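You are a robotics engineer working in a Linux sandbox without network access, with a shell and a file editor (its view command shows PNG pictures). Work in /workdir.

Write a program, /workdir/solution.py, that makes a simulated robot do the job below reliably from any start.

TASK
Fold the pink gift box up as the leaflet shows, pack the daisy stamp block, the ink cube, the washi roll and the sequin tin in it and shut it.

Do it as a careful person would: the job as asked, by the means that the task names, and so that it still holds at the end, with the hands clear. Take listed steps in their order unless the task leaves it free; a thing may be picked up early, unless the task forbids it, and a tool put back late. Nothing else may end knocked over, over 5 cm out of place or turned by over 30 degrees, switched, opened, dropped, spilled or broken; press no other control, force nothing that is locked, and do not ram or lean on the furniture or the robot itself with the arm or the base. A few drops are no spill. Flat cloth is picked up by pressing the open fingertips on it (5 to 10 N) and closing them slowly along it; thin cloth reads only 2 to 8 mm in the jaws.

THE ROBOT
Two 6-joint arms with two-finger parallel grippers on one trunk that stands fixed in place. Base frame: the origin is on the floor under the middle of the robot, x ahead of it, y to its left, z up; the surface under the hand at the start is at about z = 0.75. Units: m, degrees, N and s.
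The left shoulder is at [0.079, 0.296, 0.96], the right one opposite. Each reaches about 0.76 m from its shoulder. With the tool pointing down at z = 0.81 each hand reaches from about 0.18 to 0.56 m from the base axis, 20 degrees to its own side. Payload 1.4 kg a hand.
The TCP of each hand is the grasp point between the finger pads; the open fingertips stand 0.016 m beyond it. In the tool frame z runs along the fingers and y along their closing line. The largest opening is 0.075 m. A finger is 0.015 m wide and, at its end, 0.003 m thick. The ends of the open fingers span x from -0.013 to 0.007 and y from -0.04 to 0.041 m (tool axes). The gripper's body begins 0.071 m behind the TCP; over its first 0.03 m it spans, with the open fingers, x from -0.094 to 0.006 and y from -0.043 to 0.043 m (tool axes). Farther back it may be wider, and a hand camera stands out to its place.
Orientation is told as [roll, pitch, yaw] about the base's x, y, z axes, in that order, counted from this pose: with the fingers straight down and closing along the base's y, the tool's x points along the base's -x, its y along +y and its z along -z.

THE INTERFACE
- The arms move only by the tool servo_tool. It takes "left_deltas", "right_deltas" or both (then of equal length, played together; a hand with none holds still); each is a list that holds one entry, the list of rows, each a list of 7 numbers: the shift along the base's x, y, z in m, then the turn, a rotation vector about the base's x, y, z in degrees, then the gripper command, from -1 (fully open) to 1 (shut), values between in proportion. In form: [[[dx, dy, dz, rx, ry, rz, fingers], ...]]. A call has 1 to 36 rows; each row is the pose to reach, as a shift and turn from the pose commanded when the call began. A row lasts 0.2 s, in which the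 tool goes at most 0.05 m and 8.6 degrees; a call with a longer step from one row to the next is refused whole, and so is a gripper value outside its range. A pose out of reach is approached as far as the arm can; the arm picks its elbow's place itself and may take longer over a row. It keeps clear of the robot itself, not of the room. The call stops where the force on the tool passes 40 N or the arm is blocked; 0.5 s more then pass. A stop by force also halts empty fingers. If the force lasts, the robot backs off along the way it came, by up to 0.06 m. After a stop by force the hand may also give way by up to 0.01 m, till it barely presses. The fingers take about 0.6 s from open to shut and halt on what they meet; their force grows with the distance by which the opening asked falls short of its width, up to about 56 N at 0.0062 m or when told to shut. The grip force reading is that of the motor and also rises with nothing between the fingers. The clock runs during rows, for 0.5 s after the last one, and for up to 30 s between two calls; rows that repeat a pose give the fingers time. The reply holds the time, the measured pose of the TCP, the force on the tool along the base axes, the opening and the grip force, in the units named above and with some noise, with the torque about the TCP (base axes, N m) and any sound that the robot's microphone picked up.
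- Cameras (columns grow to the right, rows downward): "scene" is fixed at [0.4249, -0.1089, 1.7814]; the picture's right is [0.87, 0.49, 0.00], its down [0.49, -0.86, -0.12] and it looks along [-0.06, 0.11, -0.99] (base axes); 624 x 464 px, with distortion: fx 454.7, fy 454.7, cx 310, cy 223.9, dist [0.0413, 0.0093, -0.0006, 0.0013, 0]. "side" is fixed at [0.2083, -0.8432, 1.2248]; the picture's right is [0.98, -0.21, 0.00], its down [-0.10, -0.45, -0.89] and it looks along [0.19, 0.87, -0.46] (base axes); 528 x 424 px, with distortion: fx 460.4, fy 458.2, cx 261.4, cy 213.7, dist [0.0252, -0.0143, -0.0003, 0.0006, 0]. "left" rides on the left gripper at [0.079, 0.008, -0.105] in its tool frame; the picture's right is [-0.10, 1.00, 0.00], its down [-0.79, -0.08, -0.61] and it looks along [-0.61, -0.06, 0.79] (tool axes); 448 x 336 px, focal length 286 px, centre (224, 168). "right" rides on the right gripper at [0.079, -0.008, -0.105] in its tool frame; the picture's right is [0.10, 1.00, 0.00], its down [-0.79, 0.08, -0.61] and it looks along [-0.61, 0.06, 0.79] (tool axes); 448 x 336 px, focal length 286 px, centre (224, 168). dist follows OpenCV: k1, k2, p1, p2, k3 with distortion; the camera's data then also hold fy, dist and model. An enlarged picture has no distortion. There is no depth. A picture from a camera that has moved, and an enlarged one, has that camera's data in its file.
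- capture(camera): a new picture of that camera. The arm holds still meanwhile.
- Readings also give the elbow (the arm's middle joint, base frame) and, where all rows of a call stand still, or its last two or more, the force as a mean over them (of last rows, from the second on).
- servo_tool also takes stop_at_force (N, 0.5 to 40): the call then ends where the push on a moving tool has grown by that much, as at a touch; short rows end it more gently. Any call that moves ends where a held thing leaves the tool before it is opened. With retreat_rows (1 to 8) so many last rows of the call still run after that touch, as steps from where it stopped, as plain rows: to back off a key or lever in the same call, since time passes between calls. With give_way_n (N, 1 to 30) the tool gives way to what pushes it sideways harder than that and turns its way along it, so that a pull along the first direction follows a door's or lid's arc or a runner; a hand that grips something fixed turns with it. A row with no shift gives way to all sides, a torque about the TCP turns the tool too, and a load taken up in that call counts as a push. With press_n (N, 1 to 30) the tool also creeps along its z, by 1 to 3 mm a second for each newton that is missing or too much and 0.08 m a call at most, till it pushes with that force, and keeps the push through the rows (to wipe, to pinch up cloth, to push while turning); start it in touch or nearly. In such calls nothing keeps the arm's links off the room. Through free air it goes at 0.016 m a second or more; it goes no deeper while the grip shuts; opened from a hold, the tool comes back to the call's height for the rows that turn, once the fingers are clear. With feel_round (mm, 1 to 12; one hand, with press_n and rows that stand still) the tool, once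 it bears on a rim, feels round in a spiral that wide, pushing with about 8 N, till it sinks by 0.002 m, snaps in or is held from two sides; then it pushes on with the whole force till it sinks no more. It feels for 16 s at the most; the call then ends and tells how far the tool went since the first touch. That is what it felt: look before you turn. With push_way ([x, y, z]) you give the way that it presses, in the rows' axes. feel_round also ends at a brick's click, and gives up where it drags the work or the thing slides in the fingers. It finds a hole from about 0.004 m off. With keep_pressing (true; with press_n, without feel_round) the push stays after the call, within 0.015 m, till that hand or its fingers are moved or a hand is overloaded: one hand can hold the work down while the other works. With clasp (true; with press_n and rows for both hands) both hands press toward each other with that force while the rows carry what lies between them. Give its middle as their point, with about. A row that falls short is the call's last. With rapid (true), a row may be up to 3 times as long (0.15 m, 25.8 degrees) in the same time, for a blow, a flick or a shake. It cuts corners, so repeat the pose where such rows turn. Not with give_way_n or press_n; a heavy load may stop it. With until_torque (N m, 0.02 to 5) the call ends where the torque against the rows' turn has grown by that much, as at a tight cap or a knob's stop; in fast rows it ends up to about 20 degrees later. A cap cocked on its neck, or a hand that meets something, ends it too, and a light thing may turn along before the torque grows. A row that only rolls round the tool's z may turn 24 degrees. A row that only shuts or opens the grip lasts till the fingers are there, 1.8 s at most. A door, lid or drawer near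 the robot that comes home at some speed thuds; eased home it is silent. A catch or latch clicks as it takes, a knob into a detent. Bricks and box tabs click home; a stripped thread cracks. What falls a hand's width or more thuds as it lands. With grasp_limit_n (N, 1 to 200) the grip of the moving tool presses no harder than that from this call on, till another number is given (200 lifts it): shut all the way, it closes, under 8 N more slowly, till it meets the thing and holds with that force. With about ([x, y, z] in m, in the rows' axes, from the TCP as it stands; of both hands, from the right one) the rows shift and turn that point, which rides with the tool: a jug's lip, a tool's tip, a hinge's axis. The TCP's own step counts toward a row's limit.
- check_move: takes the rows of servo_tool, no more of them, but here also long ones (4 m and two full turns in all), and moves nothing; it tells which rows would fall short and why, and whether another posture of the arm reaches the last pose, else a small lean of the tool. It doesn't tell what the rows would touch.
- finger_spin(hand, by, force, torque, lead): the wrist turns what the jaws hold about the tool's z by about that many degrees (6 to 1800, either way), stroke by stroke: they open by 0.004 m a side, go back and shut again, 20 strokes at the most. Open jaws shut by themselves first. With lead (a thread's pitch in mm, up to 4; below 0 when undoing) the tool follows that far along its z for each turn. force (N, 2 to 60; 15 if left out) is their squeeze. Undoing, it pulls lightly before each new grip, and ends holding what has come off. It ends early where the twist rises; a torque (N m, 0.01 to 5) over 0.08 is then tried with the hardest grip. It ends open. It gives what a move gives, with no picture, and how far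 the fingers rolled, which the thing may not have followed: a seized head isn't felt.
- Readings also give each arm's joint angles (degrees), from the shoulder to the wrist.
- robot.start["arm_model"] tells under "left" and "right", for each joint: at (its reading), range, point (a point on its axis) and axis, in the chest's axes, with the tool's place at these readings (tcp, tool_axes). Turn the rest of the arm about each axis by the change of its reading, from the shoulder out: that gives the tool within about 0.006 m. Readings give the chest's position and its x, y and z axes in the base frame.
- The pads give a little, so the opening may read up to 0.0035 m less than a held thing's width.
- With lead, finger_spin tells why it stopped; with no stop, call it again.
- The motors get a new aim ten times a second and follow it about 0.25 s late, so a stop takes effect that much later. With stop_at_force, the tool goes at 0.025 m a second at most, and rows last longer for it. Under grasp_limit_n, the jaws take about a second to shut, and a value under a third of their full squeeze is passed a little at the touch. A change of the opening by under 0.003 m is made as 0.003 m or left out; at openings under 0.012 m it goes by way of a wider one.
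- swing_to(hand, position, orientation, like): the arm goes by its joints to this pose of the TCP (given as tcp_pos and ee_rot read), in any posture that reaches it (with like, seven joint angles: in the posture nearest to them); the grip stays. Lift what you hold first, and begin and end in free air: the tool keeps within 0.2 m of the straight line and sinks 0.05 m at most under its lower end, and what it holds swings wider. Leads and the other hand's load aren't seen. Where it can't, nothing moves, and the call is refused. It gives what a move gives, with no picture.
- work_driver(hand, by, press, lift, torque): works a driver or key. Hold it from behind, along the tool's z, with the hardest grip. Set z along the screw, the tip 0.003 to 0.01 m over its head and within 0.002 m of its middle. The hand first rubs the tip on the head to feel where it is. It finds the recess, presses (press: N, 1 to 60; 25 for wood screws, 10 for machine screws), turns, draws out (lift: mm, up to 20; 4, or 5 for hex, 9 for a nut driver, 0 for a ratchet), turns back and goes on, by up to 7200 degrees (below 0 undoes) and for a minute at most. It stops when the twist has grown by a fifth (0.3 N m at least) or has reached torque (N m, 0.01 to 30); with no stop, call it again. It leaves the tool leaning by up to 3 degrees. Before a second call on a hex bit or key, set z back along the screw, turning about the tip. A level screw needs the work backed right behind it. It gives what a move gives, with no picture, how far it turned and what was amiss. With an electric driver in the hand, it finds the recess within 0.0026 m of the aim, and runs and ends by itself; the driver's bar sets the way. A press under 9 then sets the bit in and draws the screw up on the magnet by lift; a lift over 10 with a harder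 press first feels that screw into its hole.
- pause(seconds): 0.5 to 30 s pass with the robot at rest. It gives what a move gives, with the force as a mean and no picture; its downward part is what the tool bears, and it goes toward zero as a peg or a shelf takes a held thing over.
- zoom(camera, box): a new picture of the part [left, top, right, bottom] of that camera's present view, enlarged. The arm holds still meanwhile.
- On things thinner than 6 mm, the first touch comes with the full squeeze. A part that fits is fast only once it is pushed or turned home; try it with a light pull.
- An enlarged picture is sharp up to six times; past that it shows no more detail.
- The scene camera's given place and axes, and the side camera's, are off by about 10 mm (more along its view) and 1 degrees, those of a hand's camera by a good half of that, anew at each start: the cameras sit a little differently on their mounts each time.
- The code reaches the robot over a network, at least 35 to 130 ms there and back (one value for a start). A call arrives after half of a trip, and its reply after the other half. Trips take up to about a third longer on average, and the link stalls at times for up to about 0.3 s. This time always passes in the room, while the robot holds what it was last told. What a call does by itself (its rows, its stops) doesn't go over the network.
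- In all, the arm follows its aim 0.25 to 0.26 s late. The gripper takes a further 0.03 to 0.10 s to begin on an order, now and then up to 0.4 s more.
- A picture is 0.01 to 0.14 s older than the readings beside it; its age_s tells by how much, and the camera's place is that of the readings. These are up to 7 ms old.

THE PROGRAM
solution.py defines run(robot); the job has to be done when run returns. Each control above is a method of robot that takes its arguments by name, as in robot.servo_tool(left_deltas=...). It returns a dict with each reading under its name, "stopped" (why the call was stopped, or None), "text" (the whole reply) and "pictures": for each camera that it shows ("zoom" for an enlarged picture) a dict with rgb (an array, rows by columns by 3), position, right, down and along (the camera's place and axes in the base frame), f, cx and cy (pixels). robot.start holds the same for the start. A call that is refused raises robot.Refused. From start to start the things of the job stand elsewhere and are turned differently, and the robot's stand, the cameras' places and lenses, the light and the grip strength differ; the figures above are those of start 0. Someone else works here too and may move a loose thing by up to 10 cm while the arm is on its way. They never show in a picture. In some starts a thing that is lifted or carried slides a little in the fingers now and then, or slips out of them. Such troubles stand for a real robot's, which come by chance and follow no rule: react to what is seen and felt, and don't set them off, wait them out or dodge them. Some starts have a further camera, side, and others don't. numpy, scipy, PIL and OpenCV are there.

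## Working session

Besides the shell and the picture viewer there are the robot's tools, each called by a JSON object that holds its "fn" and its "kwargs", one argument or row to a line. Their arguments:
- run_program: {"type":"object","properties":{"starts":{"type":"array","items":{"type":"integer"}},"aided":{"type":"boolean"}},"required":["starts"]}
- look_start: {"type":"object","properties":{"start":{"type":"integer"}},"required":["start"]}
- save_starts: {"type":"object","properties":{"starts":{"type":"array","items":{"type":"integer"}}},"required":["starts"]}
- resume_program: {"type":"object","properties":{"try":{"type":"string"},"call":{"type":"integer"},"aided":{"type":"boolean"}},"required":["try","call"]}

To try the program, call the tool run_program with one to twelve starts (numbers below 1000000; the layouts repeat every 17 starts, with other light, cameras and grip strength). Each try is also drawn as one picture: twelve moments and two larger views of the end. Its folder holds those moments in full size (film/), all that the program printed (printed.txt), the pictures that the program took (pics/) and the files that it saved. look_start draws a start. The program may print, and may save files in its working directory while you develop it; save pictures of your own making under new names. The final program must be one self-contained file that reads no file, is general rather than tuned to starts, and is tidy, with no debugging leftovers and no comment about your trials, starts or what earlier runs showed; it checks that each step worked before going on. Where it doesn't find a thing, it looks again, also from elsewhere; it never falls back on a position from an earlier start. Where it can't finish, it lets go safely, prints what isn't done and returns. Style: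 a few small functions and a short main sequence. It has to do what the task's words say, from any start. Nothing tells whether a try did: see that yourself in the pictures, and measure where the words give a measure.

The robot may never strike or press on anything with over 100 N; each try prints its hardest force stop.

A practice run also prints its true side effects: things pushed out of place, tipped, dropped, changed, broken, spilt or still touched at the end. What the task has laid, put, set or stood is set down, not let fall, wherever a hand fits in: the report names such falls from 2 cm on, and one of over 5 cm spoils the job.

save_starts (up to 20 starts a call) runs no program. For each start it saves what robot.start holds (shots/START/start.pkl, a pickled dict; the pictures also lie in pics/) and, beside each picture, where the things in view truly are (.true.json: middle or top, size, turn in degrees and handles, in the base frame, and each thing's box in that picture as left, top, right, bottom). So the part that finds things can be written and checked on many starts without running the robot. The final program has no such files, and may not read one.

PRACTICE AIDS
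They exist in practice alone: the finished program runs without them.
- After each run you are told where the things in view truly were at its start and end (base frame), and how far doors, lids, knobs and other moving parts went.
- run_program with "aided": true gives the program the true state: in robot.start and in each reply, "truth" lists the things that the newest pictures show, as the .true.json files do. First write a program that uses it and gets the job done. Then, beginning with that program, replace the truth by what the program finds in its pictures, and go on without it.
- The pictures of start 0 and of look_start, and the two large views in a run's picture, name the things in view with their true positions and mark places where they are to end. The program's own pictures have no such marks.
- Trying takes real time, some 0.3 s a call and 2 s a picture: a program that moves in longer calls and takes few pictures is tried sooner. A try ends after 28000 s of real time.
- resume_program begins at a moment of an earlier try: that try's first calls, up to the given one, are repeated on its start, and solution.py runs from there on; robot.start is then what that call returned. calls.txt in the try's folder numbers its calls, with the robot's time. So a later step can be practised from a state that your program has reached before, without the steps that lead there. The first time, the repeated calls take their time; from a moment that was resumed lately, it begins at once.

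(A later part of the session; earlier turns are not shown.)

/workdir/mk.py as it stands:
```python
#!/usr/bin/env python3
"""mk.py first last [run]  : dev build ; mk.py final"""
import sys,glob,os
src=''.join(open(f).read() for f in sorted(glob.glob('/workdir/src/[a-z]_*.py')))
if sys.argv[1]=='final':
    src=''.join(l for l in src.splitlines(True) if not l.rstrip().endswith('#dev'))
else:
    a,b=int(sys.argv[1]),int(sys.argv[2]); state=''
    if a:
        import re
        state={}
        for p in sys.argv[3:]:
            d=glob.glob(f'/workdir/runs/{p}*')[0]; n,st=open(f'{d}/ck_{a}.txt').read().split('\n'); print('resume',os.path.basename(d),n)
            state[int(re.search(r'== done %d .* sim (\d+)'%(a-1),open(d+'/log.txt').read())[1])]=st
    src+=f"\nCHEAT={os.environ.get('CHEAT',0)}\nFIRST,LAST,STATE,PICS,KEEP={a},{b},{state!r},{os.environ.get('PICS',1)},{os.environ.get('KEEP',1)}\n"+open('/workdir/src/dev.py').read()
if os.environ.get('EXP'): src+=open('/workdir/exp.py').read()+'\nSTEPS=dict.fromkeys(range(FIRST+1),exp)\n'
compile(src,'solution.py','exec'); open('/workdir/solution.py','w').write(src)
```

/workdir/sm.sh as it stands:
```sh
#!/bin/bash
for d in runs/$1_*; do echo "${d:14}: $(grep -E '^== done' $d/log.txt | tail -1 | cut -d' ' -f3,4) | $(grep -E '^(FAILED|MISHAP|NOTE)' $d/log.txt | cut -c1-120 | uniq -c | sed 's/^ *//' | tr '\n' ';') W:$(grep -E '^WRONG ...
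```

{"fn": "run_program", "kwargs": {
  "starts": [152,122,130,118],
  "aided": true
}}

```text
start 152: the program ran to its end; ended at 1697 s after 727 calls; force stops 0; side effects: none; picture: runs/132_start152/film.png
truly, at the start (base frame, m): pink gift box middle [0.498, -0.231, 0.751], turned 172.0 degrees; daisy stamp block middle [0.487, 0.063, 0.768], turned 151.0 degrees; pink gift box inside top [0.498, -0.232, 0.753], turned 172.0 degrees; ink cube middle [0.42, 0.106, 0.768], turned 141.0 degrees; washi roll middle [0.536, 0.139, 0.768], turned -33.0 degrees; sequin tin middle [0.468, 0.182, 0.767], turned 157.0 degrees; pink gift box right front ear middle [0.393, -0.103, 0.751], turned to -0.0 degrees (shut 90.0, open 0.0); pink gift box right side middle [0.378, -0.215, 0.751], turned to 0.0 degrees (shut 90.0, open 0.0); pink gift box right back ear middle [0.364, -0.324, 0.751], turned to 0.0 degrees (shut 90.0, open 0.0); pink gift box front wall middle [0.512, -0.121, 0.751], turned to -0.0 degrees (shut 90.0, open 0.0); pink gift box wall top middle [0.516, -0.094, 0.751], turned to -0.0 degrees (shut 90.0, open 0.0); pink gift box inner wall middle [0.519, -0.067, 0.751], turned to 0.0 degrees (shut 90.0, open 0.0); order board middle [0.478, 0.122, 0.754], turned 147.0 degrees; pink gift box back wall middle [0.483, -0.34, 0.751], turned to -0.0 degrees (shut 90.0, open 0.0); pink gift box right lid wing middle [0.359, -0.434, 0.751], turned to 0.0 degrees (shut 90.0, open 0.0)
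truly, at the end (base frame, m): pink gift box middle [0.399, -0.136, 0.751], turned -180.0 degrees; daisy stamp block middle [0.358, -0.175, 0.763], turned 91.0 degrees; pink gift box inside top [0.399, -0.138, 0.753], turned -180.0 degrees; ink cube middle [0.437, -0.17, 0.763], turned 105.0 degrees; washi roll middle [0.357, -0.113, 0.763], turned -91.0 degrees; sequin tin middle [0.439, -0.114, 0.762], turned 111.0 degrees; pink gift box right back ear middle [0.33, -0.22, 0.776], turned to 89.4 degrees (shut 90.0, open 0.0); pink gift box back wall middle [0.4, -0.224, 0.776], turned to 87.5 degrees (shut 90.0, open 0.0); pink gift box left back ear middle [0.469, -0.219, 0.776], turned to 89.4 degrees (shut 90.0, open 0.0); pink gift box right lid wing middle [0.308, -0.142, 0.777], turned to 92.2 degrees (shut 90.0, open 0.0)
truly, parts that move: pink gift box right front ear turns from 90 (shut) to 0 (open) degrees: -0 at the start, -22.8 to 151.6 on the way, 89.6 at the end; pink gift box right side turns from 90 (shut) to 0 (open) degrees: 0 at the start, 0 to 144.2 on the way, 89.6 at the end; pink gift box right back ear turns from 90 (shut) to 0 (open) degrees: 0 at the start, -22.8 to 148.9 on the way, 89.4 at the end; pink gift box front wall turns from 90 (shut) to 0 (open) degrees: -0 at the start, -0.1 to 90.7 on the way, 89.4 at the end; pink gift box wall top turns from 90 (shut) to 0 (open) degrees: -0 at the start, -0 to 98.5 on the way, 93.7 at the end; pink gift box inner wall turns from 90 (shut) to 0 (open) degrees: 0 at the start, 0 to 109.8 on the way, 85.4 at the end; pink gift box back wall turns from 90 (shut) to 0 (open) degrees: -0 at the start, -0.2 to 90.5 on the way, 87.5 at the end; pink gift box right lid wing turns from 90 (shut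) to 0 (open) degrees: 0 at the start, 0 to 154.9 on the way, 92.2 at the end

start 122: the program ran to its end; ended at 1669 s after 691 calls; force stops 0; side effects: none; picture: runs/132_start122/film.png
truly, at the start (base frame, m): pink gift box middle [0.552, -0.21, 0.751], turned 159.0 degrees; daisy stamp block middle [0.492, 0.154, 0.768], turned -45.0 degrees; pink gift box inside top [0.551, -0.212, 0.753], turned 159.0 degrees; ink cube middle [0.544, 0.093, 0.768], turned -55.0 degrees; washi roll middle [0.424, 0.095, 0.768], turned 131.0 degrees; sequin tin middle [0.476, 0.034, 0.767], turned -39.0 degrees; pink gift box right back ear middle [0.4, -0.27, 0.751], turned to 0.0 degrees (shut 90.0, open 0.0); pink gift box right side middle [0.439, -0.167, 0.751], turned to 0.0 degrees (shut 90.0, open 0.0); pink gift box right lid wing middle [0.37, -0.375, 0.751], turned to 0.0 degrees (shut 90.0, open 0.0); pink gift box right front ear middle [0.479, -0.062, 0.751], turned to -0.0 degrees (shut 90.0, open 0.0); pink gift box back wall middle [0.512, -0.313, 0.751], turned to -0.0 degrees (shut 90.0, open 0.0); pink gift box lid middle [0.475, -0.412, 0.751], turned to 0.0 degrees (shut 90.0, open 0.0); pink gift box front wall middle [0.591, -0.106, 0.751], turned to -0.0 degrees (shut 90.0, open 0.0); pink gift box wall top middle [0.601, -0.081, 0.751], turned to -0.0 degrees (shut 90.0, open 0.0); order board middle [0.484, 0.094, 0.754], turned -49.0 degrees; pink gift box inner wall middle [0.611, -0.056, 0.751], turned to 0.0 degrees (shut 90.0, open 0.0)
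truly, at the end (base frame, m): pink gift box middle [0.42, -0.132, 0.751], turned -179.0 degrees; daisy stamp block middle [0.38, -0.172, 0.763], turned -88.0 degrees; pink gift box inside top [0.42, -0.133, 0.753], turned -179.0 degrees; ink cube middle [0.46, -0.163, 0.763], turned -73.0 degrees; washi roll middle [0.382, -0.115, 0.763], turned 82.0 degrees; sequin tin middle [0.462, -0.112, 0.762], turned -73.0 degrees; pink gift box right back ear middle [0.352, -0.217, 0.776], turned to 89.4 degrees (shut 90.0, open 0.0); pink gift box back wall middle [0.422, -0.219, 0.776], turned to 87.5 degrees (shut 90.0, open 0.0); pink gift box right lid wing middle [0.329, -0.139, 0.777], turned to 93.1 degrees (shut 90.0, open 0.0); pink gift box left back ear middle [0.491, -0.213, 0.775], turned to 89.4 degrees (shut 90.0, open 0.0); pink gift box right side middle [0.323, -0.134, 0.776], turned to 89.7 degrees (shut 90.0, open 0.0)
truly, parts that move: pink gift box right back ear turns from 90 (shut) to 0 (open) degrees: 0 at the start, -23.6 to 152.1 on the way, 89.4 at the end; pink gift box right side turns from 90 (shut) to 0 (open) degrees: 0 at the start, 0 to 144.5 on the way, 89.7 at the end; pink gift box right lid wing turns from 90 (shut) to 0 (open) degrees: 0 at the start, 0 to 155.9 on the way, 93.1 at the end; pink gift box right front ear turns from 90 (shut) to 0 (open) degrees: -0 at the start, -23.7 to 151.2 on the way, 89.6 at the end; pink gift box back wall turns from 90 (shut) to 0 (open) degrees: -0 at the start, -0.7 to 90.5 on the way, 87.5 at the end; pink gift box lid turns from 90 (shut) to 0 (open) degrees: 0 at the start, -0.6 to 94.8 on the way, 94.8 at the end; pink gift box front wall turns from 90 (shut) to 0 (open) degrees: -0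 at the start, -0.1 to 90.7 on the way, 89.4 at the end; pink gift box wall top turns from 90 (shut) to 0 (open) degrees: -0 at the start, -0 to 98.3 on the way, 93.6 at the end

start 130: the program ran to its end; ended at 1661 s after 696 calls; force stops 0; side effects: none; picture: runs/132_start130/film.png
truly, at the start (base frame, m): pink gift box middle [0.488, -0.3, 0.751], turned 168.0 degrees; daisy stamp block middle [0.515, 0.005, 0.768], turned 150.0 degrees; pink gift box inside top [0.488, -0.302, 0.753], turned 168.0 degrees; ink cube middle [0.449, 0.05, 0.768], turned 140.0 degrees; washi roll middle [0.565, 0.08, 0.768], turned -34.0 degrees; sequin tin middle [0.499, 0.125, 0.767], turned 156.0 degrees; pink gift box right side middle [0.37, -0.276, 0.751], turned to 0.0 degrees (shut 90.0, open 0.0); pink gift box right back ear middle [0.348, -0.384, 0.751], turned to 0.0 degrees (shut 90.0, open 0.0); pink gift box right front ear middle [0.392, -0.165, 0.751], turned to -0.0 degrees (shut 90.0, open 0.0); pink gift box back wall middle [0.466, -0.408, 0.751], turned to -0.0 degrees (shut 90.0, open 0.0); pink gift box front wall middle [0.51, -0.191, 0.751], turned to -0.0 degrees (shut 90.0, open 0.0); pink gift box wall top middle [0.516, -0.165, 0.751], turned to -0.0 degrees (shut 90.0, open 0.0); pink gift box inner wall middle [0.521, -0.138, 0.751], turned to 0.0 degrees (shut 90.0, open 0.0); pink gift box right lid wing middle [0.335, -0.493, 0.751], turned to 0.0 degrees (shut 90.0, open 0.0); pink gift box lid middle [0.444, -0.512, 0.751], turned to 0.0 degrees (shut 90.0, open 0.0); pink gift box left side middle [0.606, -0.324, 0.751], turned to 0.0 degrees (shut 90.0, open 0.0)
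truly, at the end (base frame, m): pink gift box middle [0.395, -0.135, 0.751], turned 179.0 degrees; daisy stamp block middle [0.355, -0.169, 0.763], turned 88.0 degrees; pink gift box inside top [0.395, -0.137, 0.753], turned 179.0 degrees; ink cube middle [0.438, -0.167, 0.763], turned 105.0 degrees; washi roll middle [0.357, -0.108, 0.763], turned -94.0 degrees; sequin tin middle [0.437, -0.111, 0.762], turned 116.0 degrees; pink gift box right back ear middle [0.325, -0.218, 0.776], turned to 89.4 degrees (shut 90.0, open 0.0); pink gift box back wall middle [0.395, -0.223, 0.776], turned to 87.5 degrees (shut 90.0, open 0.0); pink gift box left back ear middle [0.464, -0.22, 0.776], turned to 89.4 degrees (shut 90.0, open 0.0); pink gift box right lid wing middle [0.304, -0.139, 0.779], turned to 92.6 degrees (shut 90.0, open 0.0); pink gift box right side middle [0.299, -0.134, 0.776], turned to 89.6 degrees (shut 90.0, open 0.0); pink gift box lid middle [0.395, -0.142, 0.798], turned to 93.9 degrees (shut 90.0, open 0.0)
truly, parts that move: pink gift box right side turns from 90 (shut) to 0 (open) degrees: 0 at the start, 0 to 143.8 on the way, 89.6 at the end; pink gift box right back ear turns from 90 (shut) to 0 (open) degrees: 0 at the start, -21.6 to 150.3 on the way, 89.4 at the end; pink gift box right front ear turns from 90 (shut) to 0 (open) degrees: -0 at the start, -21.6 to 150.5 on the way, 89.6 at the end; pink gift box back wall turns from 90 (shut) to 0 (open) degrees: -0 at the start, -0.4 to 90.5 on the way, 87.5 at the end; pink gift box front wall turns from 90 (shut) to 0 (open) degrees: -0 at the start, -0.1 to 91.3 on the way, 89.4 at the end; pink gift box wall top turns from 90 (shut) to 0 (open) degrees: -0 at the start, -0 to 98 on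 the way, 93.3 at the end; pink gift box inner wall turns from 90 (shut) to 0 (open) degrees: 0 at the start, 0 to 110.6 on the way, 85.8 at the end; pink gift box right lid wing turns from 90 (shut) to 0 (open) degrees: 0 at the start, 0 to 155 on the way, 92.6 at the end

start 118: the program ran to its end; ended at 1832 s after 755 calls; force stops 0; side effects: none; picture: runs/132_start118/film.png
truly, at the start (base frame, m): pink gift box middle [0.498, -0.231, 0.751], turned 172.0 degrees; daisy stamp block middle [0.487, 0.063, 0.768], turned 151.0 degrees; pink gift box inside top [0.497, -0.232, 0.753], turned 172.0 degrees; ink cube middle [0.42, 0.106, 0.768], turned 141.0 degrees; washi roll middle [0.536, 0.139, 0.768], turned -33.0 degrees; sequin tin middle [0.468, 0.182, 0.767], turned 157.0 degrees; pink gift box right side middle [0.378, -0.215, 0.751], turned to 0.0 degrees (shut 90.0, open 0.0); pink gift box right front ear middle [0.393, -0.104, 0.751], turned to -0.0 degrees (shut 90.0, open 0.0); pink gift box right back ear middle [0.364, -0.324, 0.751], turned to 0.0 degrees (shut 90.0, open 0.0); pink gift box front wall middle [0.512, -0.121, 0.751], turned to -0.0 degrees (shut 90.0, open 0.0); pink gift box wall top middle [0.516, -0.094, 0.751], turned to -0.0 degrees (shut 90.0, open 0.0); pink gift box inner wall middle [0.519, -0.067, 0.751], turned to 0.0 degrees (shut 90.0, open 0.0); pink gift box back wall middle [0.483, -0.341, 0.751], turned to -0.0 degrees (shut 90.0, open 0.0); pink gift box right lid wing middle [0.359, -0.434, 0.751], turned to 0.0 degrees (shut 90.0, open 0.0); order board middle [0.478, 0.122, 0.754], turned 147.0 degrees; pink gift box left side middle [0.617, -0.247, 0.751], turned to 0.0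 degrees (shut 90.0, open 0.0)
truly, at the end (base frame, m): pink gift box middle [0.401, -0.125, 0.751], turned -178.0 degrees; daisy stamp block middle [0.362, -0.16, 0.763], turned 123.0 degrees; pink gift box inside top [0.401, -0.127, 0.753], turned -178.0 degrees; ink cube middle [0.441, -0.156, 0.763], turned 107.0 degrees; washi roll middle [0.361, -0.094, 0.763], turned -97.0 degrees; sequin tin middle [0.441, -0.101, 0.762], turned 123.0 degrees; pink gift box right back ear middle [0.334, -0.211, 0.776], turned to 89.4 degrees (shut 90.0, open 0.0); pink gift box back wall middle [0.404, -0.213, 0.776], turned to 87.5 degrees (shut 90.0, open 0.0); pink gift box left back ear middle [0.473, -0.206, 0.775], turned to 89.4 degrees (shut 90.0, open 0.0)
truly, parts that move: pink gift box right side turns from 90 (shut) to 0 (open) degrees: 0 at the start, 0 to 140.1 on the way, 89.8 at the end; pink gift box right front ear turns from 90 (shut) to 0 (open) degrees: -0 at the start, -11.6 to 148.4 on the way, 89.6 at the end; pink gift box right back ear turns from 90 (shut) to 0 (open) degrees: 0 at the start, -11.6 to 150 on the way, 89.4 at the end; pink gift box front wall turns from 90 (shut) to 0 (open) degrees: -0 at the start, -0.1 to 90.7 on the way, 89.4 at the end; pink gift box wall top turns from 90 (shut) to 0 (open) degrees: -0 at the start, -0 to 98.5 on the way, 94.6 at the end; pink gift box inner wall turns from 90 (shut) to 0 (open) degrees: 0 at the start, -1.3 to 108.4 on the way, 84.6 at the end; pink gift box back wall turns from 90 (shut) to 0 (open) degrees: -0 at the start, -0.4 to 90.5 on the way, 87.5 at the end; pink gift box right lid wing turns from 90 (shut) to 0 (open) degrees: 0 at the start, 0 to 157 on the way, 93.7 at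 the end
```

```bash
cd /workdir && ./sm.sh 132; grep -h -c "TEST nearer" runs/132_*/log.txt; ./mk.py final; wc solution.py; grep -nE "truth|#dev|open\(|CHEAT|[^.]log\(|show\(" solution.py; awk 'length>120' solution.py | wc -l; python3 -m py_compile solution.py && echo ok; diff solution_final_v2.py solution.py; cp solution.py solution_final_v3.py
```

```text
118: 7 shut_lid |  W:back,
122: 7 shut_lid |  W:top,
130: 7 shut_lid |  W:place,lid,back,
152: 7 shut_lid | 1 MISHAP the front wall did not lock |  the left arm was held up ['roll_over', 'follow', 'go', 'play'];1 NOTE not seen ink cube; W:top,
1
1
1
1
 1553  9139 70439 solution.py
0
ok
1325a1326,1335
> def way_in(bench, spot):
>     """The turn in which the left hand gets to a spot in the box. The box is slid nearer where that is too far."""
>     turns = [reaching(heading, out) for out in (25, 31, 37) for heading in (-90, -75, -60)]
>     for _ in range(3):
>         with suppress(Stuck):
>             return bench.left.first_reachable(bench.place, [(*spot, 7), (*spot, 76)], turns)
>         carry(bench, bench.right, pose(20 * Y) @ bench.place)
>     raise Stuck("the left hand cannot reach into the box")
> 
> 
1396c1406
< def lower_into_box(bench, name, spot):
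---
> def lower_into_box(bench, name, spot, R):
1399,1400d1408
<     R = arm.first_reachable(bench.place, [(*spot, 7), (*spot, 76)],
<                             (reaching(heading, out) for out in (25, 31, 37) for heading in (-90, -75, -60)))
1416c1424
< def put(bench, name, spot):
---
> def put(bench, name, spot, R):
1422c1430
<         lower_into_box(bench, name, spot)
---
>         lower_into_box(bench, name, spot, R)
1435a1444
>     spot = free_spot(SPOTS[name], before)
1438a1448
>             R = way_in(bench, spot)
1440c1450
<             put(bench, name, free_spot(SPOTS[name], before))
---
>             put(bench, name, spot, R)
```

{"fn": "run_program", "kwargs": {
  "starts": [162,163,164,165,166,167,168,169,170,171,172,173]
}}

```text
start 162: the program ran to its end; ended at 1903 s after 742 calls; force stops 0; side effects: none; picture: runs/133_start162/film.png
truly, at the start (base frame, m): pink gift box middle [0.398, -0.153, 0.751], turned -177.0 degrees; daisy stamp block middle [0.499, 0.195, 0.768], turned -88.0 degrees; pink gift box inside top [0.398, -0.155, 0.753], turned -177.0 degrees; ink cube middle [0.497, 0.115, 0.768], turned -98.0 degrees; washi roll middle [0.409, 0.198, 0.768], turned 88.0 degrees; sequin tin middle [0.407, 0.118, 0.767], turned -82.0 degrees; order board middle [0.453, 0.156, 0.754], turned -92.0 degrees; pink gift box right side middle [0.278, -0.16, 0.751], turned to 0.0 degrees (shut 90.0, open 0.0); pink gift box inner wall middle [0.389, 0.012, 0.751], turned to 0.0 degrees (shut 90.0, open 0.0); pink gift box right front ear middle [0.272, -0.047, 0.751], turned to -0.0 degrees (shut 90.0, open 0.0); pink gift box wall top middle [0.391, -0.015, 0.751], turned to -0.0 degrees (shut 90.0, open 0.0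); pink gift box front wall middle [0.392, -0.043, 0.751], turned to -0.0 degrees (shut 90.0, open 0.0); pink gift box right back ear middle [0.284, -0.27, 0.751], turned to 0.0 degrees (shut 90.0, open 0.0); pink gift box back wall middle [0.404, -0.264, 0.751], turned to -0.0 degrees (shut 90.0, open 0.0); pink gift box left side middle [0.519, -0.147, 0.751], turned to 0.0 degrees (shut 90.0, open 0.0); pink gift box left front ear middle [0.513, -0.035, 0.751], turned to -0.0 degrees (shut 90.0, open 0.0)
truly, at the end (base frame, m): pink gift box middle [0.409, -0.135, 0.751], turned -175.0 degrees; daisy stamp block middle [0.372, -0.167, 0.763], turned -176.0 degrees; pink gift box inside top [0.409, -0.137, 0.753], turned -175.0 degrees; ink cube middle [0.45, -0.152, 0.763], turned -145.0 degrees; washi roll middle [0.366, -0.084, 0.763], turned 33.0 degrees; sequin tin middle [0.445, -0.077, 0.762], turned -131.0 degrees; pink gift box right back ear middle [0.346, -0.224, 0.776], turned to 89.3 degrees (shut 90.0, open 0.0); pink gift box back wall middle [0.416, -0.222, 0.776], turned to 87.0 degrees (shut 90.0, open 0.0); pink gift box right lid wing middle [0.318, -0.145, 0.788], turned to 92.7 degrees (shut 90.0, open 0.0); pink gift box right side middle [0.312, -0.143, 0.776], turned to 89.0 degrees (shut 90.0, open 0.0); pink gift box left back ear middle [0.485, -0.212, 0.776], turned to 89.3 degrees (shut 90.0, open 0.0)
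truly, parts that move: pink gift box right side turns from 90 (shut) to 0 (open) degrees: 0 at the start, 0 to 143.7 on the way, 89 at the end; pink gift box inner wall turns from 90 (shut) to 0 (open) degrees: 0 at the start, -1.3 to 109.5 on the way, 92.3 at the end; pink gift box right front ear turns from 90 (shut) to 0 (open) degrees: -0 at the start, -21.5 to 151 on the way, 89.6 at the end; pink gift box wall top turns from 90 (shut) to 0 (open) degrees: -0 at the start, -0 to 98.4 on the way, 86.9 at the end; pink gift box front wall turns from 90 (shut) to 0 (open) degrees: -0 at the start, -0.1 to 90.8 on the way, 89.4 at the end; pink gift box right back ear turns from 90 (shut) to 0 (open) degrees: 0 at the start, -21.5 to 150 on the way, 89.3 at the end; pink gift box back wall turns from 90 (shut) to 0 (open) degrees: -0 at the start, -0.2 to 90.6 on the way, 87 at the end; pink gift box left side turns from 90 (shut) to 0 (open) degrees: 0 at the start, 0 to 142 on the way, 89.1 at the end
Stopped: the lid does not stay shut. Not done: shutting the lid.

start 163: the program ran to its end; ended at 1735 s after 724 calls; force stops 0; side effects: none; picture: runs/133_start163/film.png
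truly, at the start (base frame, m): pink gift box middle [0.477, -0.131, 0.751], turned 176.0 degrees; daisy stamp block middle [0.346, 0.18, 0.768], turned 109.0 degrees; pink gift box inside top [0.477, -0.133, 0.753], turned 176.0 degrees; ink cube middle [0.326, 0.258, 0.768], turned 99.0 degrees; washi roll middle [0.433, 0.203, 0.768], turned -75.0 degrees; sequin tin middle [0.413, 0.281, 0.767], turned 115.0 degrees; order board middle [0.38, 0.231, 0.754], turned 105.0 degrees; pink gift box right front ear middle [0.365, -0.011, 0.751], turned to -0.0 degrees (shut 90.0, open 0.0); pink gift box right side middle [0.357, -0.123, 0.751], turned to 0.0 degrees (shut 90.0, open 0.0); pink gift box right back ear middle [0.349, -0.233, 0.751], turned to 0.0 degrees (shut 90.0, open 0.0); pink gift box inner wall middle [0.489, 0.033, 0.751], turned to 0.0 degrees (shut 90.0, open 0.0); pink gift box front wall middle [0.485, -0.021, 0.751], turned to -0.0 degrees (shut 90.0, open 0.0); pink gift box wall top middle [0.487, 0.006, 0.751], turned to -0.0 degrees (shut 90.0, open 0.0); pink gift box back wall middle [0.469, -0.242, 0.751], turned to -0.0 degrees (shut 90.0, open 0.0); pink gift box right lid wing middle [0.351, -0.342, 0.751], turned to 0.0 degrees (shut 90.0, open 0.0); pink gift box left front ear middle [0.605, -0.028, 0.751], turned to -0.0 degrees (shut 90.0, open 0.0)
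truly, at the end (base frame, m): pink gift box middle [0.38, -0.149, 0.751], turned -178.0 degrees; daisy stamp block middle [0.344, -0.181, 0.763], turned 92.0 degrees; pink gift box inside top [0.38, -0.15, 0.753], turned -178.0 degrees; ink cube middle [0.423, -0.17, 0.763], turned 17.0 degrees; washi roll middle [0.342, -0.118, 0.763], turned -139.0 degrees; sequin tin middle [0.423, -0.114, 0.762], turned 35.0 degrees; pink gift box right back ear middle [0.313, -0.234, 0.776], turned to 89.4 degrees (shut 90.0, open 0.0); order board middle [0.38, 0.23, 0.754], turned 105.0 degrees; pink gift box back wall middle [0.382, -0.236, 0.776], turned to 87.5 degrees (shut 90.0, open 0.0); pink gift box left back ear middle [0.452, -0.23, 0.776], turned to 89.4 degrees (shut 90.0, open 0.0); pink gift box right lid wing middle [0.289, -0.156, 0.778], turned to 94.0 degrees (shut 90.0, open 0.0)
truly, parts that move: pink gift box right front ear turns from 90 (shut) to 0 (open) degrees: -0 at the start, -17.7 to 148.7 on the way, 89.6 at the end; pink gift box right side turns from 90 (shut) to 0 (open) degrees: 0 at the start, 0 to 142.4 on the way, 89.6 at the end; pink gift box right back ear turns from 90 (shut) to 0 (open) degrees: 0 at the start, -17.7 to 151.8 on the way, 89.4 at the end; pink gift box inner wall turns from 90 (shut) to 0 (open) degrees: 0 at the start, -1.1 to 106.4 on the way, 85.7 at the end; pink gift box front wall turns from 90 (shut) to 0 (open) degrees: -0 at the start, -0.1 to 90.9 on the way, 89.4 at the end; pink gift box wall top turns from 90 (shut) to 0 (open) degrees: -0 at the start, -0 to 97.9 on the way, 93.5 at the end; pink gift box back wall turns from 90 (shut) to 0 (open) degrees: -0 at the start, -0.4 to 90.5 on the way,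 87.5 at the end; pink gift box right lid wing turns from 90 (shut) to 0 (open) degrees: 0 at the start, 0 to 157.5 on the way, 94 at the end
The box is folded, packed and shut.

start 164: the program ran to its end; ended at 1656 s after 690 calls; force stops 0; side effects: none; picture: runs/133_start164/film.png
truly, at the start (base frame, m): pink gift box middle [0.488, -0.3, 0.751], turned 168.0 degrees; daisy stamp block middle [0.515, 0.005, 0.768], turned 150.0 degrees; pink gift box inside top [0.488, -0.302, 0.753], turned 168.0 degrees; ink cube middle [0.449, 0.05, 0.768], turned 140.0 degrees; washi roll middle [0.565, 0.08, 0.768], turned -34.0 degrees; sequin tin middle [0.499, 0.125, 0.767], turned 156.0 degrees; pink gift box right front ear middle [0.392, -0.165, 0.751], turned to -0.0 degrees (shut 90.0, open 0.0); pink gift box right side middle [0.37, -0.276, 0.751], turned to 0.0 degrees (shut 90.0, open 0.0); pink gift box front wall middle [0.51, -0.191, 0.751], turned to -0.0 degrees (shut 90.0, open 0.0); pink gift box right back ear middle [0.348, -0.384, 0.751], turned to 0.0 degrees (shut 90.0, open 0.0); pink gift box wall top middle [0.516, -0.165, 0.751], turned to -0.0 degrees (shut 90.0, open 0.0); pink gift box inner wall middle [0.521, -0.138, 0.751], turned to 0.0 degrees (shut 90.0, open 0.0); pink gift box back wall middle [0.466, -0.408, 0.751], turned to -0.0 degrees (shut 90.0, open 0.0); pink gift box right lid wing middle [0.335, -0.493, 0.751], turned to 0.0 degrees (shut 90.0, open 0.0); pink gift box left front ear middle [0.629, -0.214, 0.751], turned to -0.0 degrees (shut 90.0, open 0.0); pink gift box left side middle [0.606, -0.324, 0.751], turned to 0.0 degrees (shut 90.0, open 0.0)
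truly, at the end (base frame, m): pink gift box middle [0.402, -0.15, 0.751], turned -178.0 degrees; daisy stamp block middle [0.363, -0.19, 0.763], turned 91.0 degrees; pink gift box inside top [0.402, -0.152, 0.753], turned -178.0 degrees; ink cube middle [0.445, -0.182, 0.763], turned 123.0 degrees; washi roll middle [0.363, -0.128, 0.763], turned -93.0 degrees; sequin tin middle [0.443, -0.125, 0.762], turned 113.0 degrees; pink gift box right back ear middle [0.335, -0.236, 0.776], turned to 89.4 degrees (shut 90.0, open 0.0); pink gift box back wall middle [0.405, -0.238, 0.776], turned to 87.5 degrees (shut 90.0, open 0.0); pink gift box right lid wing middle [0.31, -0.158, 0.777], turned to 91.5 degrees (shut 90.0, open 0.0); pink gift box left back ear middle [0.474, -0.232, 0.776], turned to 89.4 degrees (shut 90.0, open 0.0); pink gift box right side middle [0.305, -0.154, 0.776], turned to 89.7 degrees (shut 90.0, open 0.0); pink gift box lid middle [0.402, -0.158, 0.796], turned to 94.8 degrees (shut 90.0, open 0.0)
truly, parts that move: pink gift box right front ear turns from 90 (shut) to 0 (open) degrees: -0 at the start, -24.9 to 149.9 on the way, 89.6 at the end; pink gift box right side turns from 90 (shut) to 0 (open) degrees: 0 at the start, 0 to 145 on the way, 89.7 at the end; pink gift box front wall turns from 90 (shut) to 0 (open) degrees: -0 at the start, -0.1 to 90.8 on the way, 89.4 at the end; pink gift box right back ear turns from 90 (shut) to 0 (open) degrees: 0 at the start, -24.9 to 150.7 on the way, 89.4 at the end; pink gift box wall top turns from 90 (shut) to 0 (open) degrees: -0 at the start, -0 to 98.6 on the way, 94.1 at the end; pink gift box inner wall turns from 90 (shut) to 0 (open) degrees: 0 at the start, 0 to 108.8 on the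 way, 85 at the end; pink gift box back wall turns from 90 (shut) to 0 (open) degrees: -0 at the start, -0.3 to 90.5 on the way, 87.5 at the end; pink gift box right lid wing turns from 90 (shut) to 0 (open) degrees: 0 at the start, 0 to 153.3 on the way, 91.5 at the end
The box is folded, packed and shut.

start 165: the program ran to its end; ended at 1550 s after 624 calls; force stops 0; side effects: none; picture: runs/133_start165/film.png
truly, at the start (base frame, m): pink gift box middle [0.429, -0.187, 0.751], turned -170.0 degrees; daisy stamp block middle [0.428, 0.106, 0.768], turned 84.0 degrees; pink gift box inside top [0.429, -0.189, 0.753], turned -170.0 degrees; ink cube middle [0.442, 0.184, 0.768], turned 74.0 degrees; washi roll middle [0.517, 0.09, 0.768], turned -100.0 degrees; sequin tin middle [0.531, 0.169, 0.767], turned 90.0 degrees; pink gift box right front ear middle [0.291, -0.097, 0.751], turned to -0.0 degrees (shut 90.0, open 0.0); pink gift box right side middle [0.31, -0.208, 0.751], turned to 0.0 degrees (shut 90.0, open 0.0); pink gift box front wall middle [0.41, -0.078, 0.751], turned to -0.0 degrees (shut 90.0, open 0.0); pink gift box wall top middle [0.405, -0.051, 0.751], turned to -0.0 degrees (shut 90.0, open 0.0); pink gift box inner wall middle [0.401, -0.024, 0.751], turned to 0.0 degrees (shut 90.0, open 0.0); pink gift box right back ear middle [0.33, -0.316, 0.751], turned to 0.0 degrees (shut 90.0, open 0.0); pink gift box back wall middle [0.448, -0.296, 0.751], turned to -0.0 degrees (shut 90.0, open 0.0); pink gift box left front ear middle [0.528, -0.055, 0.751], turned to -0.0 degrees (shut 90.0, open 0.0); pink gift box left side middle [0.548, -0.166, 0.751], turned to 0.0 degrees (shut 90.0, open 0.0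); pink gift box right lid wing middle [0.358, -0.422, 0.751], turned to 0.0 degrees (shut 90.0, open 0.0)
truly, at the end (base frame, m): pink gift box middle [0.391, -0.139, 0.751], turned -179.0 degrees; daisy stamp block middle [0.352, -0.174, 0.763], turned 16.0 degrees; pink gift box inside top [0.391, -0.14, 0.753], turned -179.0 degrees; ink cube middle [0.445, -0.187, 0.763], turned 17.0 degrees; washi roll middle [0.352, -0.112, 0.763], turned -149.0 degrees; sequin tin middle [0.433, -0.113, 0.762], turned 30.0 degrees; pink gift box right back ear middle [0.324, -0.224, 0.776], turned to 89.4 degrees (shut 90.0, open 0.0); pink gift box back wall middle [0.394, -0.226, 0.776], turned to 87.5 degrees (shut 90.0, open 0.0); pink gift box left back ear middle [0.463, -0.221, 0.776], turned to 89.4 degrees (shut 90.0, open 0.0); pink gift box right lid wing middle [0.301, -0.146, 0.778], turned to 94.3 degrees (shut 90.0, open 0.0); pink gift box right side middle [0.295, -0.141, 0.776], turned to 89.6 degrees (shut 90.0, open 0.0); pink gift box lid middle [0.392, -0.146, 0.796], turned to 94.8 degrees (shut 90.0, open 0.0)
truly, parts that move: pink gift box right front ear turns from 90 (shut) to 0 (open) degrees: -0 at the start, -25.1 to 150 on the way, 89.6 at the end; pink gift box right side turns from 90 (shut) to 0 (open) degrees: 0 at the start, 0 to 145.1 on the way, 89.6 at the end; pink gift box front wall turns from 90 (shut) to 0 (open) degrees: -0 at the start, -0.1 to 90.8 on the way, 89.4 at the end; pink gift box wall top turns from 90 (shut) to 0 (open) degrees: -0 at the start, -0 to 98.5 on the way, 93.1 at the end; pink gift box inner wall turns from 90 (shut) to 0 (open) degrees: 0 at the start, 0 to 99 on the way, 86.1 at the end; pink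 gift box right back ear turns from 90 (shut) to 0 (open) degrees: 0 at the start, -25.1 to 150.6 on the way, 89.4 at the end; pink gift box back wall turns from 90 (shut) to 0 (open) degrees: -0 at the start, -0.7 to 90.5 on the way, 87.5 at the end; pink gift box left front ear turns from 90 (shut) to 0 (open) degrees: -0 at the start, -20.2 to 148.1 on the way, 89.6 at the end
The box is folded, packed and shut.

start 166: the program ran to its end; ended at 1526 s after 647 calls; force stops 0; side effects: none; picture: runs/133_start166/film.png
truly, at the start (base frame, m): pink gift box middle [0.449, -0.085, 0.751], turned 168.0 degrees; daisy stamp block middle [0.365, 0.349, 0.768], turned -26.0 degrees; pink gift box inside top [0.448, -0.086, 0.753], turned 168.0 degrees; ink cube middle [0.434, 0.309, 0.768], turned -36.0 degrees; washi roll middle [0.32, 0.272, 0.768], turned 150.0 degrees; sequin tin middle [0.389, 0.231, 0.767], turned -20.0 degrees; pink gift box right side middle [0.331, -0.059, 0.751], turned to 0.0 degrees (shut 90.0, open 0.0); pink gift box right front ear middle [0.355, 0.05, 0.751], turned to -0.0 degrees (shut 90.0, open 0.0); order board middle [0.377, 0.29, 0.754], turned -30.0 degrees; pink gift box right back ear middle [0.308, -0.167, 0.751], turned to 0.0 degrees (shut 90.0, open 0.0); pink gift box front wall middle [0.472, 0.023, 0.751], turned to -0.0 degrees (shut 90.0, open 0.0); pink gift box wall top middle [0.478, 0.05, 0.751], turned to -0.0 degrees (shut 90.0, open 0.0); pink gift box back wall middle [0.425, -0.193, 0.751], turned to -0.0 degrees (shut 90.0, open 0.0); pink gift box inner wall middle [0.484, 0.077, 0.751], turned to -0.0 degrees (shut 90.0, open 0.0); pink gift box right lid wing middle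 [0.294, -0.276, 0.751], turned to 0.0 degrees (shut 90.0, open 0.0); pink gift box lid middle [0.403, -0.296, 0.751], turned to 0.0 degrees (shut 90.0, open 0.0)
truly, at the end (base frame, m): pink gift box middle [0.388, -0.137, 0.751], turned 179.0 degrees; daisy stamp block middle [0.348, -0.166, 0.763], turned -90.0 degrees; pink gift box inside top [0.388, -0.138, 0.753], turned 179.0 degrees; ink cube middle [0.438, -0.18, 0.763], turned -75.0 degrees; washi roll middle [0.348, -0.105, 0.763], turned 80.0 degrees; sequin tin middle [0.428, -0.107, 0.762], turned -76.0 degrees; order board middle [0.377, 0.29, 0.754], turned -30.0 degrees; pink gift box right back ear middle [0.318, -0.22, 0.776], turned to 89.4 degrees (shut 90.0, open 0.0); pink gift box back wall middle [0.388, -0.224, 0.776], turned to 87.5 degrees (shut 90.0, open 0.0); pink gift box left back ear middle [0.457, -0.221, 0.776], turned to 89.4 degrees (shut 90.0, open 0.0)
truly, parts that move: pink gift box right side turns from 90 (shut) to 0 (open) degrees: 0 at the start, 0 to 144.6 on the way, 89.6 at the end; pink gift box right front ear turns from 90 (shut) to 0 (open) degrees: -0 at the start, -23.9 to 144.5 on the way, 89.6 at the end; pink gift box right back ear turns from 90 (shut) to 0 (open) degrees: 0 at the start, -23.9 to 152.9 on the way, 89.4 at the end; pink gift box front wall turns from 90 (shut) to 0 (open) degrees: -0 at the start, -0.1 to 90.8 on the way, 89.4 at the end; pink gift box wall top turns from 90 (shut) to 0 (open) degrees: -0 at the start, -0 to 98.4 on the way, 90.4 at the end; pink gift box back wall turns from 90 (shut) to 0 (open) degrees: -0 at the start, -0.3 to 90.5 on the way, 87.5 at the end; pink gift box inner wall turns from 90 (shut) to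 0 (open) degrees: -0 at the start, -0.1 to 111.3 on the way, 88.8 at the end; pink gift box right lid wing turns from 90 (shut) to 0 (open) degrees: 0 at the start, 0 to 155.7 on the way, 92.8 at the end
The box is folded, packed and shut.

start 167: the program ran to its end; ended at 1717 s after 729 calls; force stops 0; side effects: none; picture: runs/133_start167/film.png
truly, at the start (base frame, m): pink gift box middle [0.51, -0.159, 0.751], turned 166.0 degrees; daisy stamp block middle [0.635, 0.145, 0.768], turned -128.0 degrees; pink gift box inside top [0.509, -0.16, 0.753], turned 166.0 degrees; ink cube middle [0.581, 0.085, 0.768], turned -138.0 degrees; washi roll middle [0.568, 0.205, 0.768], turned 48.0 degrees; sequin tin middle [0.514, 0.145, 0.767], turned -122.0 degrees; pink gift box right side middle [0.393, -0.129, 0.751], turned to 0.0 degrees (shut 90.0, open 0.0); pink gift box right front ear middle [0.421, -0.02, 0.751], turned to -0.0 degrees (shut 90.0, open 0.0); pink gift box right back ear middle [0.366, -0.236, 0.751], turned to 0.0 degrees (shut 90.0, open 0.0); pink gift box front wall middle [0.537, -0.051, 0.751], turned to -0.0 degrees (shut 90.0, open 0.0); pink gift box right lid wing middle [0.349, -0.344, 0.751], turned to 0.0 degrees (shut 90.0, open 0.0); pink gift box wall top middle [0.544, -0.025, 0.751], turned to -0.0 degrees (shut 90.0, open 0.0); pink gift box back wall middle [0.483, -0.266, 0.751], turned to -0.0 degrees (shut 90.0, open 0.0); pink gift box inner wall middle [0.55, 0.001, 0.751], turned to 0.0 degrees (shut 90.0, open 0.0); pink gift box lid middle [0.457, -0.368, 0.751], turned to 0.0 degrees (shut 90.0, open 0.0)
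truly, at the end (base frame, m): pink gift box middle [0.412, -0.163, 0.751], turned -180.0 degrees; daisy stamp block middle [0.369, -0.197, 0.763], turned 180.0 degrees; pink gift box inside top [0.412, -0.165, 0.753], turned -180.0 degrees; ink cube middle [0.45, -0.191, 0.763], turned -165.0 degrees; washi roll middle [0.37, -0.134, 0.763], turned -21.0 degrees; sequin tin middle [0.451, -0.139, 0.762], turned -172.0 degrees; pink gift box lid flap middle [0.413, -0.351, 0.951], turned to -3.7 degrees (shut 90.0, open 0.0); pink gift box right lid wing middle [0.322, -0.3, 0.865], turned to 93.1 degrees (shut 90.0, open 0.0); pink gift box lid middle [0.413, -0.316, 0.856], turned to 35.4 degrees (shut 90.0, open 0.0); pink gift box left lid wing middle [0.504, -0.299, 0.865], turned to 93.2 degrees (shut 90.0, open 0.0); pink gift box right back ear middle [0.343, -0.247, 0.776], turned to 88.2 degrees (shut 90.0, open 0.0); pink gift box back wall middle [0.413, -0.269, 0.765], turned to 35.3 degrees (shut 90.0, open 0.0); pink gift box left back ear middle [0.482, -0.247, 0.775], turned to 88.0 degrees (shut 90.0, open 0.0); pink gift box right side middle [0.315, -0.163, 0.776], turned to 89.0 degrees (shut 90.0, open 0.0)
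truly, parts that move: pink gift box right side turns from 90 (shut) to 0 (open) degrees: 0 at the start, 0 to 145.2 on the way, 89 at the end; pink gift box right front ear turns from 90 (shut) to 0 (open) degrees: -0 at the start, -25.5 to 141.3 on the way, 89.6 at the end; pink gift box right back ear turns from 90 (shut) to 0 (open) degrees: 0 at the start, -25.4 to 151.4 on the way, 88.2 at the end; pink gift box front wall turns from 90 (shut) to 0 (open) degrees: -0 at the start, -0.1 to 91.5 on the way, 89.4 at the end; pink gift box right lid wing turns from 90 (shut) to 0 (open) degrees: 0 at the start, 0 to 157.8 on the way, 93.1 at the end; pink gift box wall top turns from 90 (shut) to 0 (open) degrees: -0 at the start, -0 to 98.2 on the way, 84 at the end; pink gift box back wall turns from 90 (shut) to 0 (open) degrees: -0 at the start, -0.3 to 90.5 on the way, 35.3 at the end; pink gift box inner wall turns from 90 (shut) to 0 (open) degrees: 0 at the start, -1 to 109.6 on the way, 95.1 at the end
The box is folded, packed and shut.

start 168: the program ran to its end; ended at 1762 s after 724 calls; force stops 0; side effects: none; picture: runs/133_start168/film.png
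truly, at the start (base frame, m): pink gift box middle [0.419, -0.158, 0.751], turned 166.0 degrees; daisy stamp block middle [0.421, 0.173, 0.768], turned -105.0 degrees; pink gift box inside top [0.419, -0.159, 0.753], turned 166.0 degrees; ink cube middle [0.396, 0.097, 0.768], turned -115.0 degrees; washi roll middle [0.336, 0.201, 0.768], turned 71.0 degrees; sequin tin middle [0.311, 0.126, 0.767], turned -99.0 degrees; pink gift box right side middle [0.302, -0.128, 0.751], turned to 0.0 degrees (shut 90.0, open 0.0); pink gift box right back ear middle [0.276, -0.235, 0.751], turned to 0.0 degrees (shut 90.0, open 0.0); pink gift box right front ear middle [0.33, -0.019, 0.751], turned to -0.0 degrees (shut 90.0, open 0.0); pink gift box back wall middle [0.393, -0.265, 0.751], turned to -0.0 degrees (shut 90.0, open 0.0); pink gift box front wall middle [0.446, -0.05, 0.751], turned to -0.0 degrees (shut 90.0, open 0.0); pink gift box wall top middle [0.453, -0.024, 0.751], turned to -0.0 degrees (shut 90.0, open 0.0); pink gift box inner wall middle [0.46, 0.002, 0.751], turned to 0.0 degrees (shut 90.0, open 0.0); pink gift box right lid wing middle [0.259, -0.344, 0.751], turned to 0.0 degrees (shut 90.0, open 0.0); pink gift box left side middle [0.537, -0.187, 0.751], turned to 0.0 degrees (shut 90.0, open 0.0); pink gift box lid middle [0.367, -0.367, 0.751], turned to 0.0 degrees (shut 90.0, open 0.0)
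truly, at the end (base frame, m): pink gift box middle [0.377, -0.149, 0.751], turned 179.0 degrees; daisy stamp block middle [0.339, -0.183, 0.763], turned -166.0 degrees; pink gift box inside top [0.377, -0.151, 0.753], turned 179.0 degrees; ink cube middle [0.418, -0.178, 0.763], turned -165.0 degrees; washi roll middle [0.341, -0.12, 0.763], turned 6.0 degrees; sequin tin middle [0.42, -0.124, 0.762], turned -119.0 degrees; pink gift box right back ear middle [0.306, -0.232, 0.776], turned to 89.4 degrees (shut 90.0, open 0.0); pink gift box back wall middle [0.376, -0.237, 0.776], turned to 87.5 degrees (shut 90.0, open 0.0); pink gift box left back ear middle [0.446, -0.233, 0.776], turned to 89.4 degrees (shut 90.0, open 0.0); pink gift box right lid wing middle [0.286, -0.152, 0.777], turned to 92.0 degrees (shut 90.0, open 0.0); pink gift box right side middle [0.281, -0.148, 0.776], turned to 89.6 degrees (shut 90.0, open 0.0); pink gift box lid middle [0.377, -0.156, 0.796], turned to 94.8 degrees (shut 90.0, open 0.0)
truly, parts that move: pink gift box right side turns from 90 (shut) to 0 (open) degrees: 0 at the start, 0 to 143.6 on the way, 89.6 at the end; pink gift box right back ear turns from 90 (shut) to 0 (open) degrees: 0 at the start, -21.1 to 153.3 on the way, 89.4 at the end; pink gift box right front ear turns from 90 (shut) to 0 (open) degrees: -0 at the start, -21.1 to 151.4 on the way, 89.6 at the end; pink gift box back wall turns from 90 (shut) to 0 (open) degrees: -0 at the start, -0.5 to 90.5 on the way, 87.5 at the end; pink gift box front wall turns from 90 (shut) to 0 (open) degrees: -0 at the start, -0.1 to 90.9 on the way, 89.4 at the end; pink gift box wall top turns from 90 (shut) to 0 (open) degrees: -0 at the start, -0 to 98.4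 on the way, 90.8 at the end; pink gift box inner wall turns from 90 (shut) to 0 (open) degrees: 0 at the start, 0 to 111.3 on the way, 88.3 at the end; pink gift box right lid wing turns from 90 (shut) to 0 (open) degrees: 0 at the start, 0 to 154.1 on the way, 92 at the end
The box is folded, packed and shut.

start 169: the program ran to its end; ended at 1620 s after 666 calls; force stops 0; side effects: none; picture: runs/133_start169/film.png
truly, at the start (base frame, m): pink gift box middle [0.498, -0.231, 0.751], turned 172.0 degrees; daisy stamp block middle [0.487, 0.063, 0.768], turned 151.0 degrees; pink gift box inside top [0.497, -0.232, 0.753], turned 172.0 degrees; ink cube middle [0.42, 0.106, 0.768], turned 141.0 degrees; washi roll middle [0.536, 0.139, 0.768], turned -33.0 degrees; sequin tin middle [0.468, 0.182, 0.767], turned 157.0 degrees; pink gift box right side middle [0.378, -0.215, 0.751], turned to 0.0 degrees (shut 90.0, open 0.0); pink gift box right front ear middle [0.393, -0.104, 0.751], turned to -0.0 degrees (shut 90.0, open 0.0); pink gift box right back ear middle [0.364, -0.324, 0.751], turned to 0.0 degrees (shut 90.0, open 0.0); pink gift box front wall middle [0.512, -0.121, 0.751], turned to -0.0 degrees (shut 90.0, open 0.0); pink gift box wall top middle [0.516, -0.094, 0.751], turned to -0.0 degrees (shut 90.0, open 0.0); pink gift box inner wall middle [0.519, -0.067, 0.751], turned to 0.0 degrees (shut 90.0, open 0.0); pink gift box back wall middle [0.483, -0.341, 0.751], turned to -0.0 degrees (shut 90.0, open 0.0); pink gift box right lid wing middle [0.359, -0.434, 0.751], turned to 0.0 degrees (shut 90.0, open 0.0); pink gift box lid middle [0.469, -0.445, 0.751], turned to 0.0 degrees (shut 90.0, open 0.0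); pink gift box left side middle [0.617, -0.247, 0.751], turned to 0.0 degrees (shut 90.0, open 0.0)
truly, at the end (base frame, m): pink gift box middle [0.393, -0.143, 0.751], turned -179.0 degrees; daisy stamp block middle [0.352, -0.175, 0.763], turned 106.0 degrees; pink gift box inside top [0.393, -0.144, 0.753], turned -179.0 degrees; ink cube middle [0.439, -0.186, 0.763], turned 106.0 degrees; washi roll middle [0.351, -0.112, 0.763], turned -91.0 degrees; sequin tin middle [0.431, -0.115, 0.762], turned 99.0 degrees; pink gift box right back ear middle [0.324, -0.227, 0.776], turned to 89.4 degrees (shut 90.0, open 0.0); pink gift box back wall middle [0.394, -0.23, 0.776], turned to 87.5 degrees (shut 90.0, open 0.0); pink gift box left back ear middle [0.463, -0.225, 0.776], turned to 89.4 degrees (shut 90.0, open 0.0); pink gift box right lid wing middle [0.302, -0.149, 0.778], turned to 93.9 degrees (shut 90.0, open 0.0); pink gift box right side middle [0.296, -0.144, 0.776], turned to 89.6 degrees (shut 90.0, open 0.0); pink gift box lid middle [0.393, -0.15, 0.796], turned to 94.8 degrees (shut 90.0, open 0.0)
truly, parts that move: pink gift box right side turns from 90 (shut) to 0 (open) degrees: 0 at the start, 0 to 145.3 on the way, 89.6 at the end; pink gift box right front ear turns from 90 (shut) to 0 (open) degrees: -0 at the start, -25.7 to 147.9 on the way, 89.6 at the end; pink gift box right back ear turns from 90 (shut) to 0 (open) degrees: 0 at the start, -25.7 to 150.7 on the way, 89.4 at the end; pink gift box front wall turns from 90 (shut) to 0 (open) degrees: -0 at the start, -0.1 to 90.8 on the way, 89.4 at the end; pink gift box wall top turns from 90 (shut) to 0 (open) degrees: -0 at the start, -0 to 98.4 on the way, 92.2 at the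 end; pink gift box inner wall turns from 90 (shut) to 0 (open) degrees: 0 at the start, 0 to 110.5 on the way, 87 at the end; pink gift box back wall turns from 90 (shut) to 0 (open) degrees: -0 at the start, -0.3 to 90.5 on the way, 87.5 at the end; pink gift box right lid wing turns from 90 (shut) to 0 (open) degrees: 0 at the start, 0 to 157.6 on the way, 93.9 at the end
The box is folded, packed and shut.

start 170: the program ran to its end; ended at 1622 s after 680 calls; force stops 0; side effects: none; picture: runs/133_start170/film.png
truly, at the start (base frame, m): pink gift box middle [0.388, -0.09, 0.751], turned 160.0 degrees; daisy stamp block middle [0.505, 0.271, 0.768], turned -105.0 degrees; pink gift box inside top [0.387, -0.091, 0.753], turned 160.0 degrees; ink cube middle [0.478, 0.195, 0.768], turned -115.0 degrees; washi roll middle [0.42, 0.301, 0.768], turned 71.0 degrees; sequin tin middle [0.393, 0.225, 0.767], turned -99.0 degrees; pink gift box right side middle [0.275, -0.047, 0.751], turned to 0.0 degrees (shut 90.0, open 0.0); pink gift box right front ear middle [0.314, 0.058, 0.751], turned to -0.0 degrees (shut 90.0, open 0.0); pink gift box right back ear middle [0.236, -0.151, 0.751], turned to 0.0 degrees (shut 90.0, open 0.0); order board middle [0.449, 0.248, 0.754], turned -109.0 degrees; pink gift box front wall middle [0.426, 0.014, 0.751], turned to -0.0 degrees (shut 90.0, open 0.0); pink gift box wall top middle [0.436, 0.04, 0.751], turned to -0.0 degrees (shut 90.0, open 0.0); pink gift box back wall middle [0.349, -0.193, 0.751], turned to -0.0 degrees (shut 90.0, open 0.0); pink gift box inner wall middle [0.445, 0.065, 0.751], turned to 0.0 degrees (shut 90.0, open 0.0); pink gift box right lid wing middle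 [0.207, -0.257, 0.751], turned to 0.0 degrees (shut 90.0, open 0.0); pink gift box left side middle [0.501, -0.132, 0.751], turned to 0.0 degrees (shut 90.0, open 0.0)
truly, at the end (base frame, m): pink gift box middle [0.394, -0.153, 0.751], turned -178.0 degrees; daisy stamp block middle [0.352, -0.186, 0.763], turned -147.0 degrees; pink gift box inside top [0.394, -0.154, 0.753], turned -178.0 degrees; ink cube middle [0.445, -0.197, 0.763], turned -161.0 degrees; washi roll middle [0.353, -0.127, 0.763], turned -5.0 degrees; sequin tin middle [0.433, -0.124, 0.762], turned -152.0 degrees; pink gift box right back ear middle [0.328, -0.239, 0.776], turned to 89.4 degrees (shut 90.0, open 0.0); pink gift box back wall middle [0.398, -0.24, 0.776], turned to 87.7 degrees (shut 90.0, open 0.0); order board middle [0.449, 0.247, 0.754], turned -110.0 degrees; pink gift box left back ear middle [0.467, -0.233, 0.775], turned to 89.4 degrees (shut 90.0, open 0.0); pink gift box right lid wing middle [0.303, -0.161, 0.777], turned to 92.5 degrees (shut 90.0, open 0.0); pink gift box right side middle [0.297, -0.157, 0.776], turned to 89.6 degrees (shut 90.0, open 0.0); pink gift box lid middle [0.394, -0.16, 0.796], turned to 94.7 degrees (shut 90.0, open 0.0)
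truly, parts that move: pink gift box right side turns from 90 (shut) to 0 (open) degrees: 0 at the start, 0 to 144 on the way, 89.6 at the end; pink gift box right front ear turns from 90 (shut) to 0 (open) degrees: -0 at the start, -22.3 to 151.8 on the way, 89.6 at the end; pink gift box right back ear turns from 90 (shut) to 0 (open) degrees: 0 at the start, -22.3 to 150.3 on the way, 89.4 at the end; pink gift box front wall turns from 90 (shut) to 0 (open) degrees: -0 at the start, -0.1 to 90.9 on the way, 89.4 at the end; pink gift box wall top turns from 90 (shut) to 0 (open) degrees: -0 at the start, -0 to 98.3 on the way, 93.4 at the end; pink gift box back wall turns from 90 (shut) to 0 (open) degrees: -0 at the start, -0.5 to 90.5 on the way, 87.7 at the end; pink gift box inner wall turns from 90 (shut) to 0 (open) degrees: 0 at the start, -0.1 to 109.1 on the way, 85.7 at the end; pink gift box right lid wing turns from 90 (shut) to 0 (open) degrees: 0 at the start, 0 to 155.3 on the way, 92.5 at the end
The box is folded, packed and shut.

start 171: the program ran to its end; ended at 1603 s after 674 calls; force stops 0; side effects: none; picture: runs/133_start171/film.png
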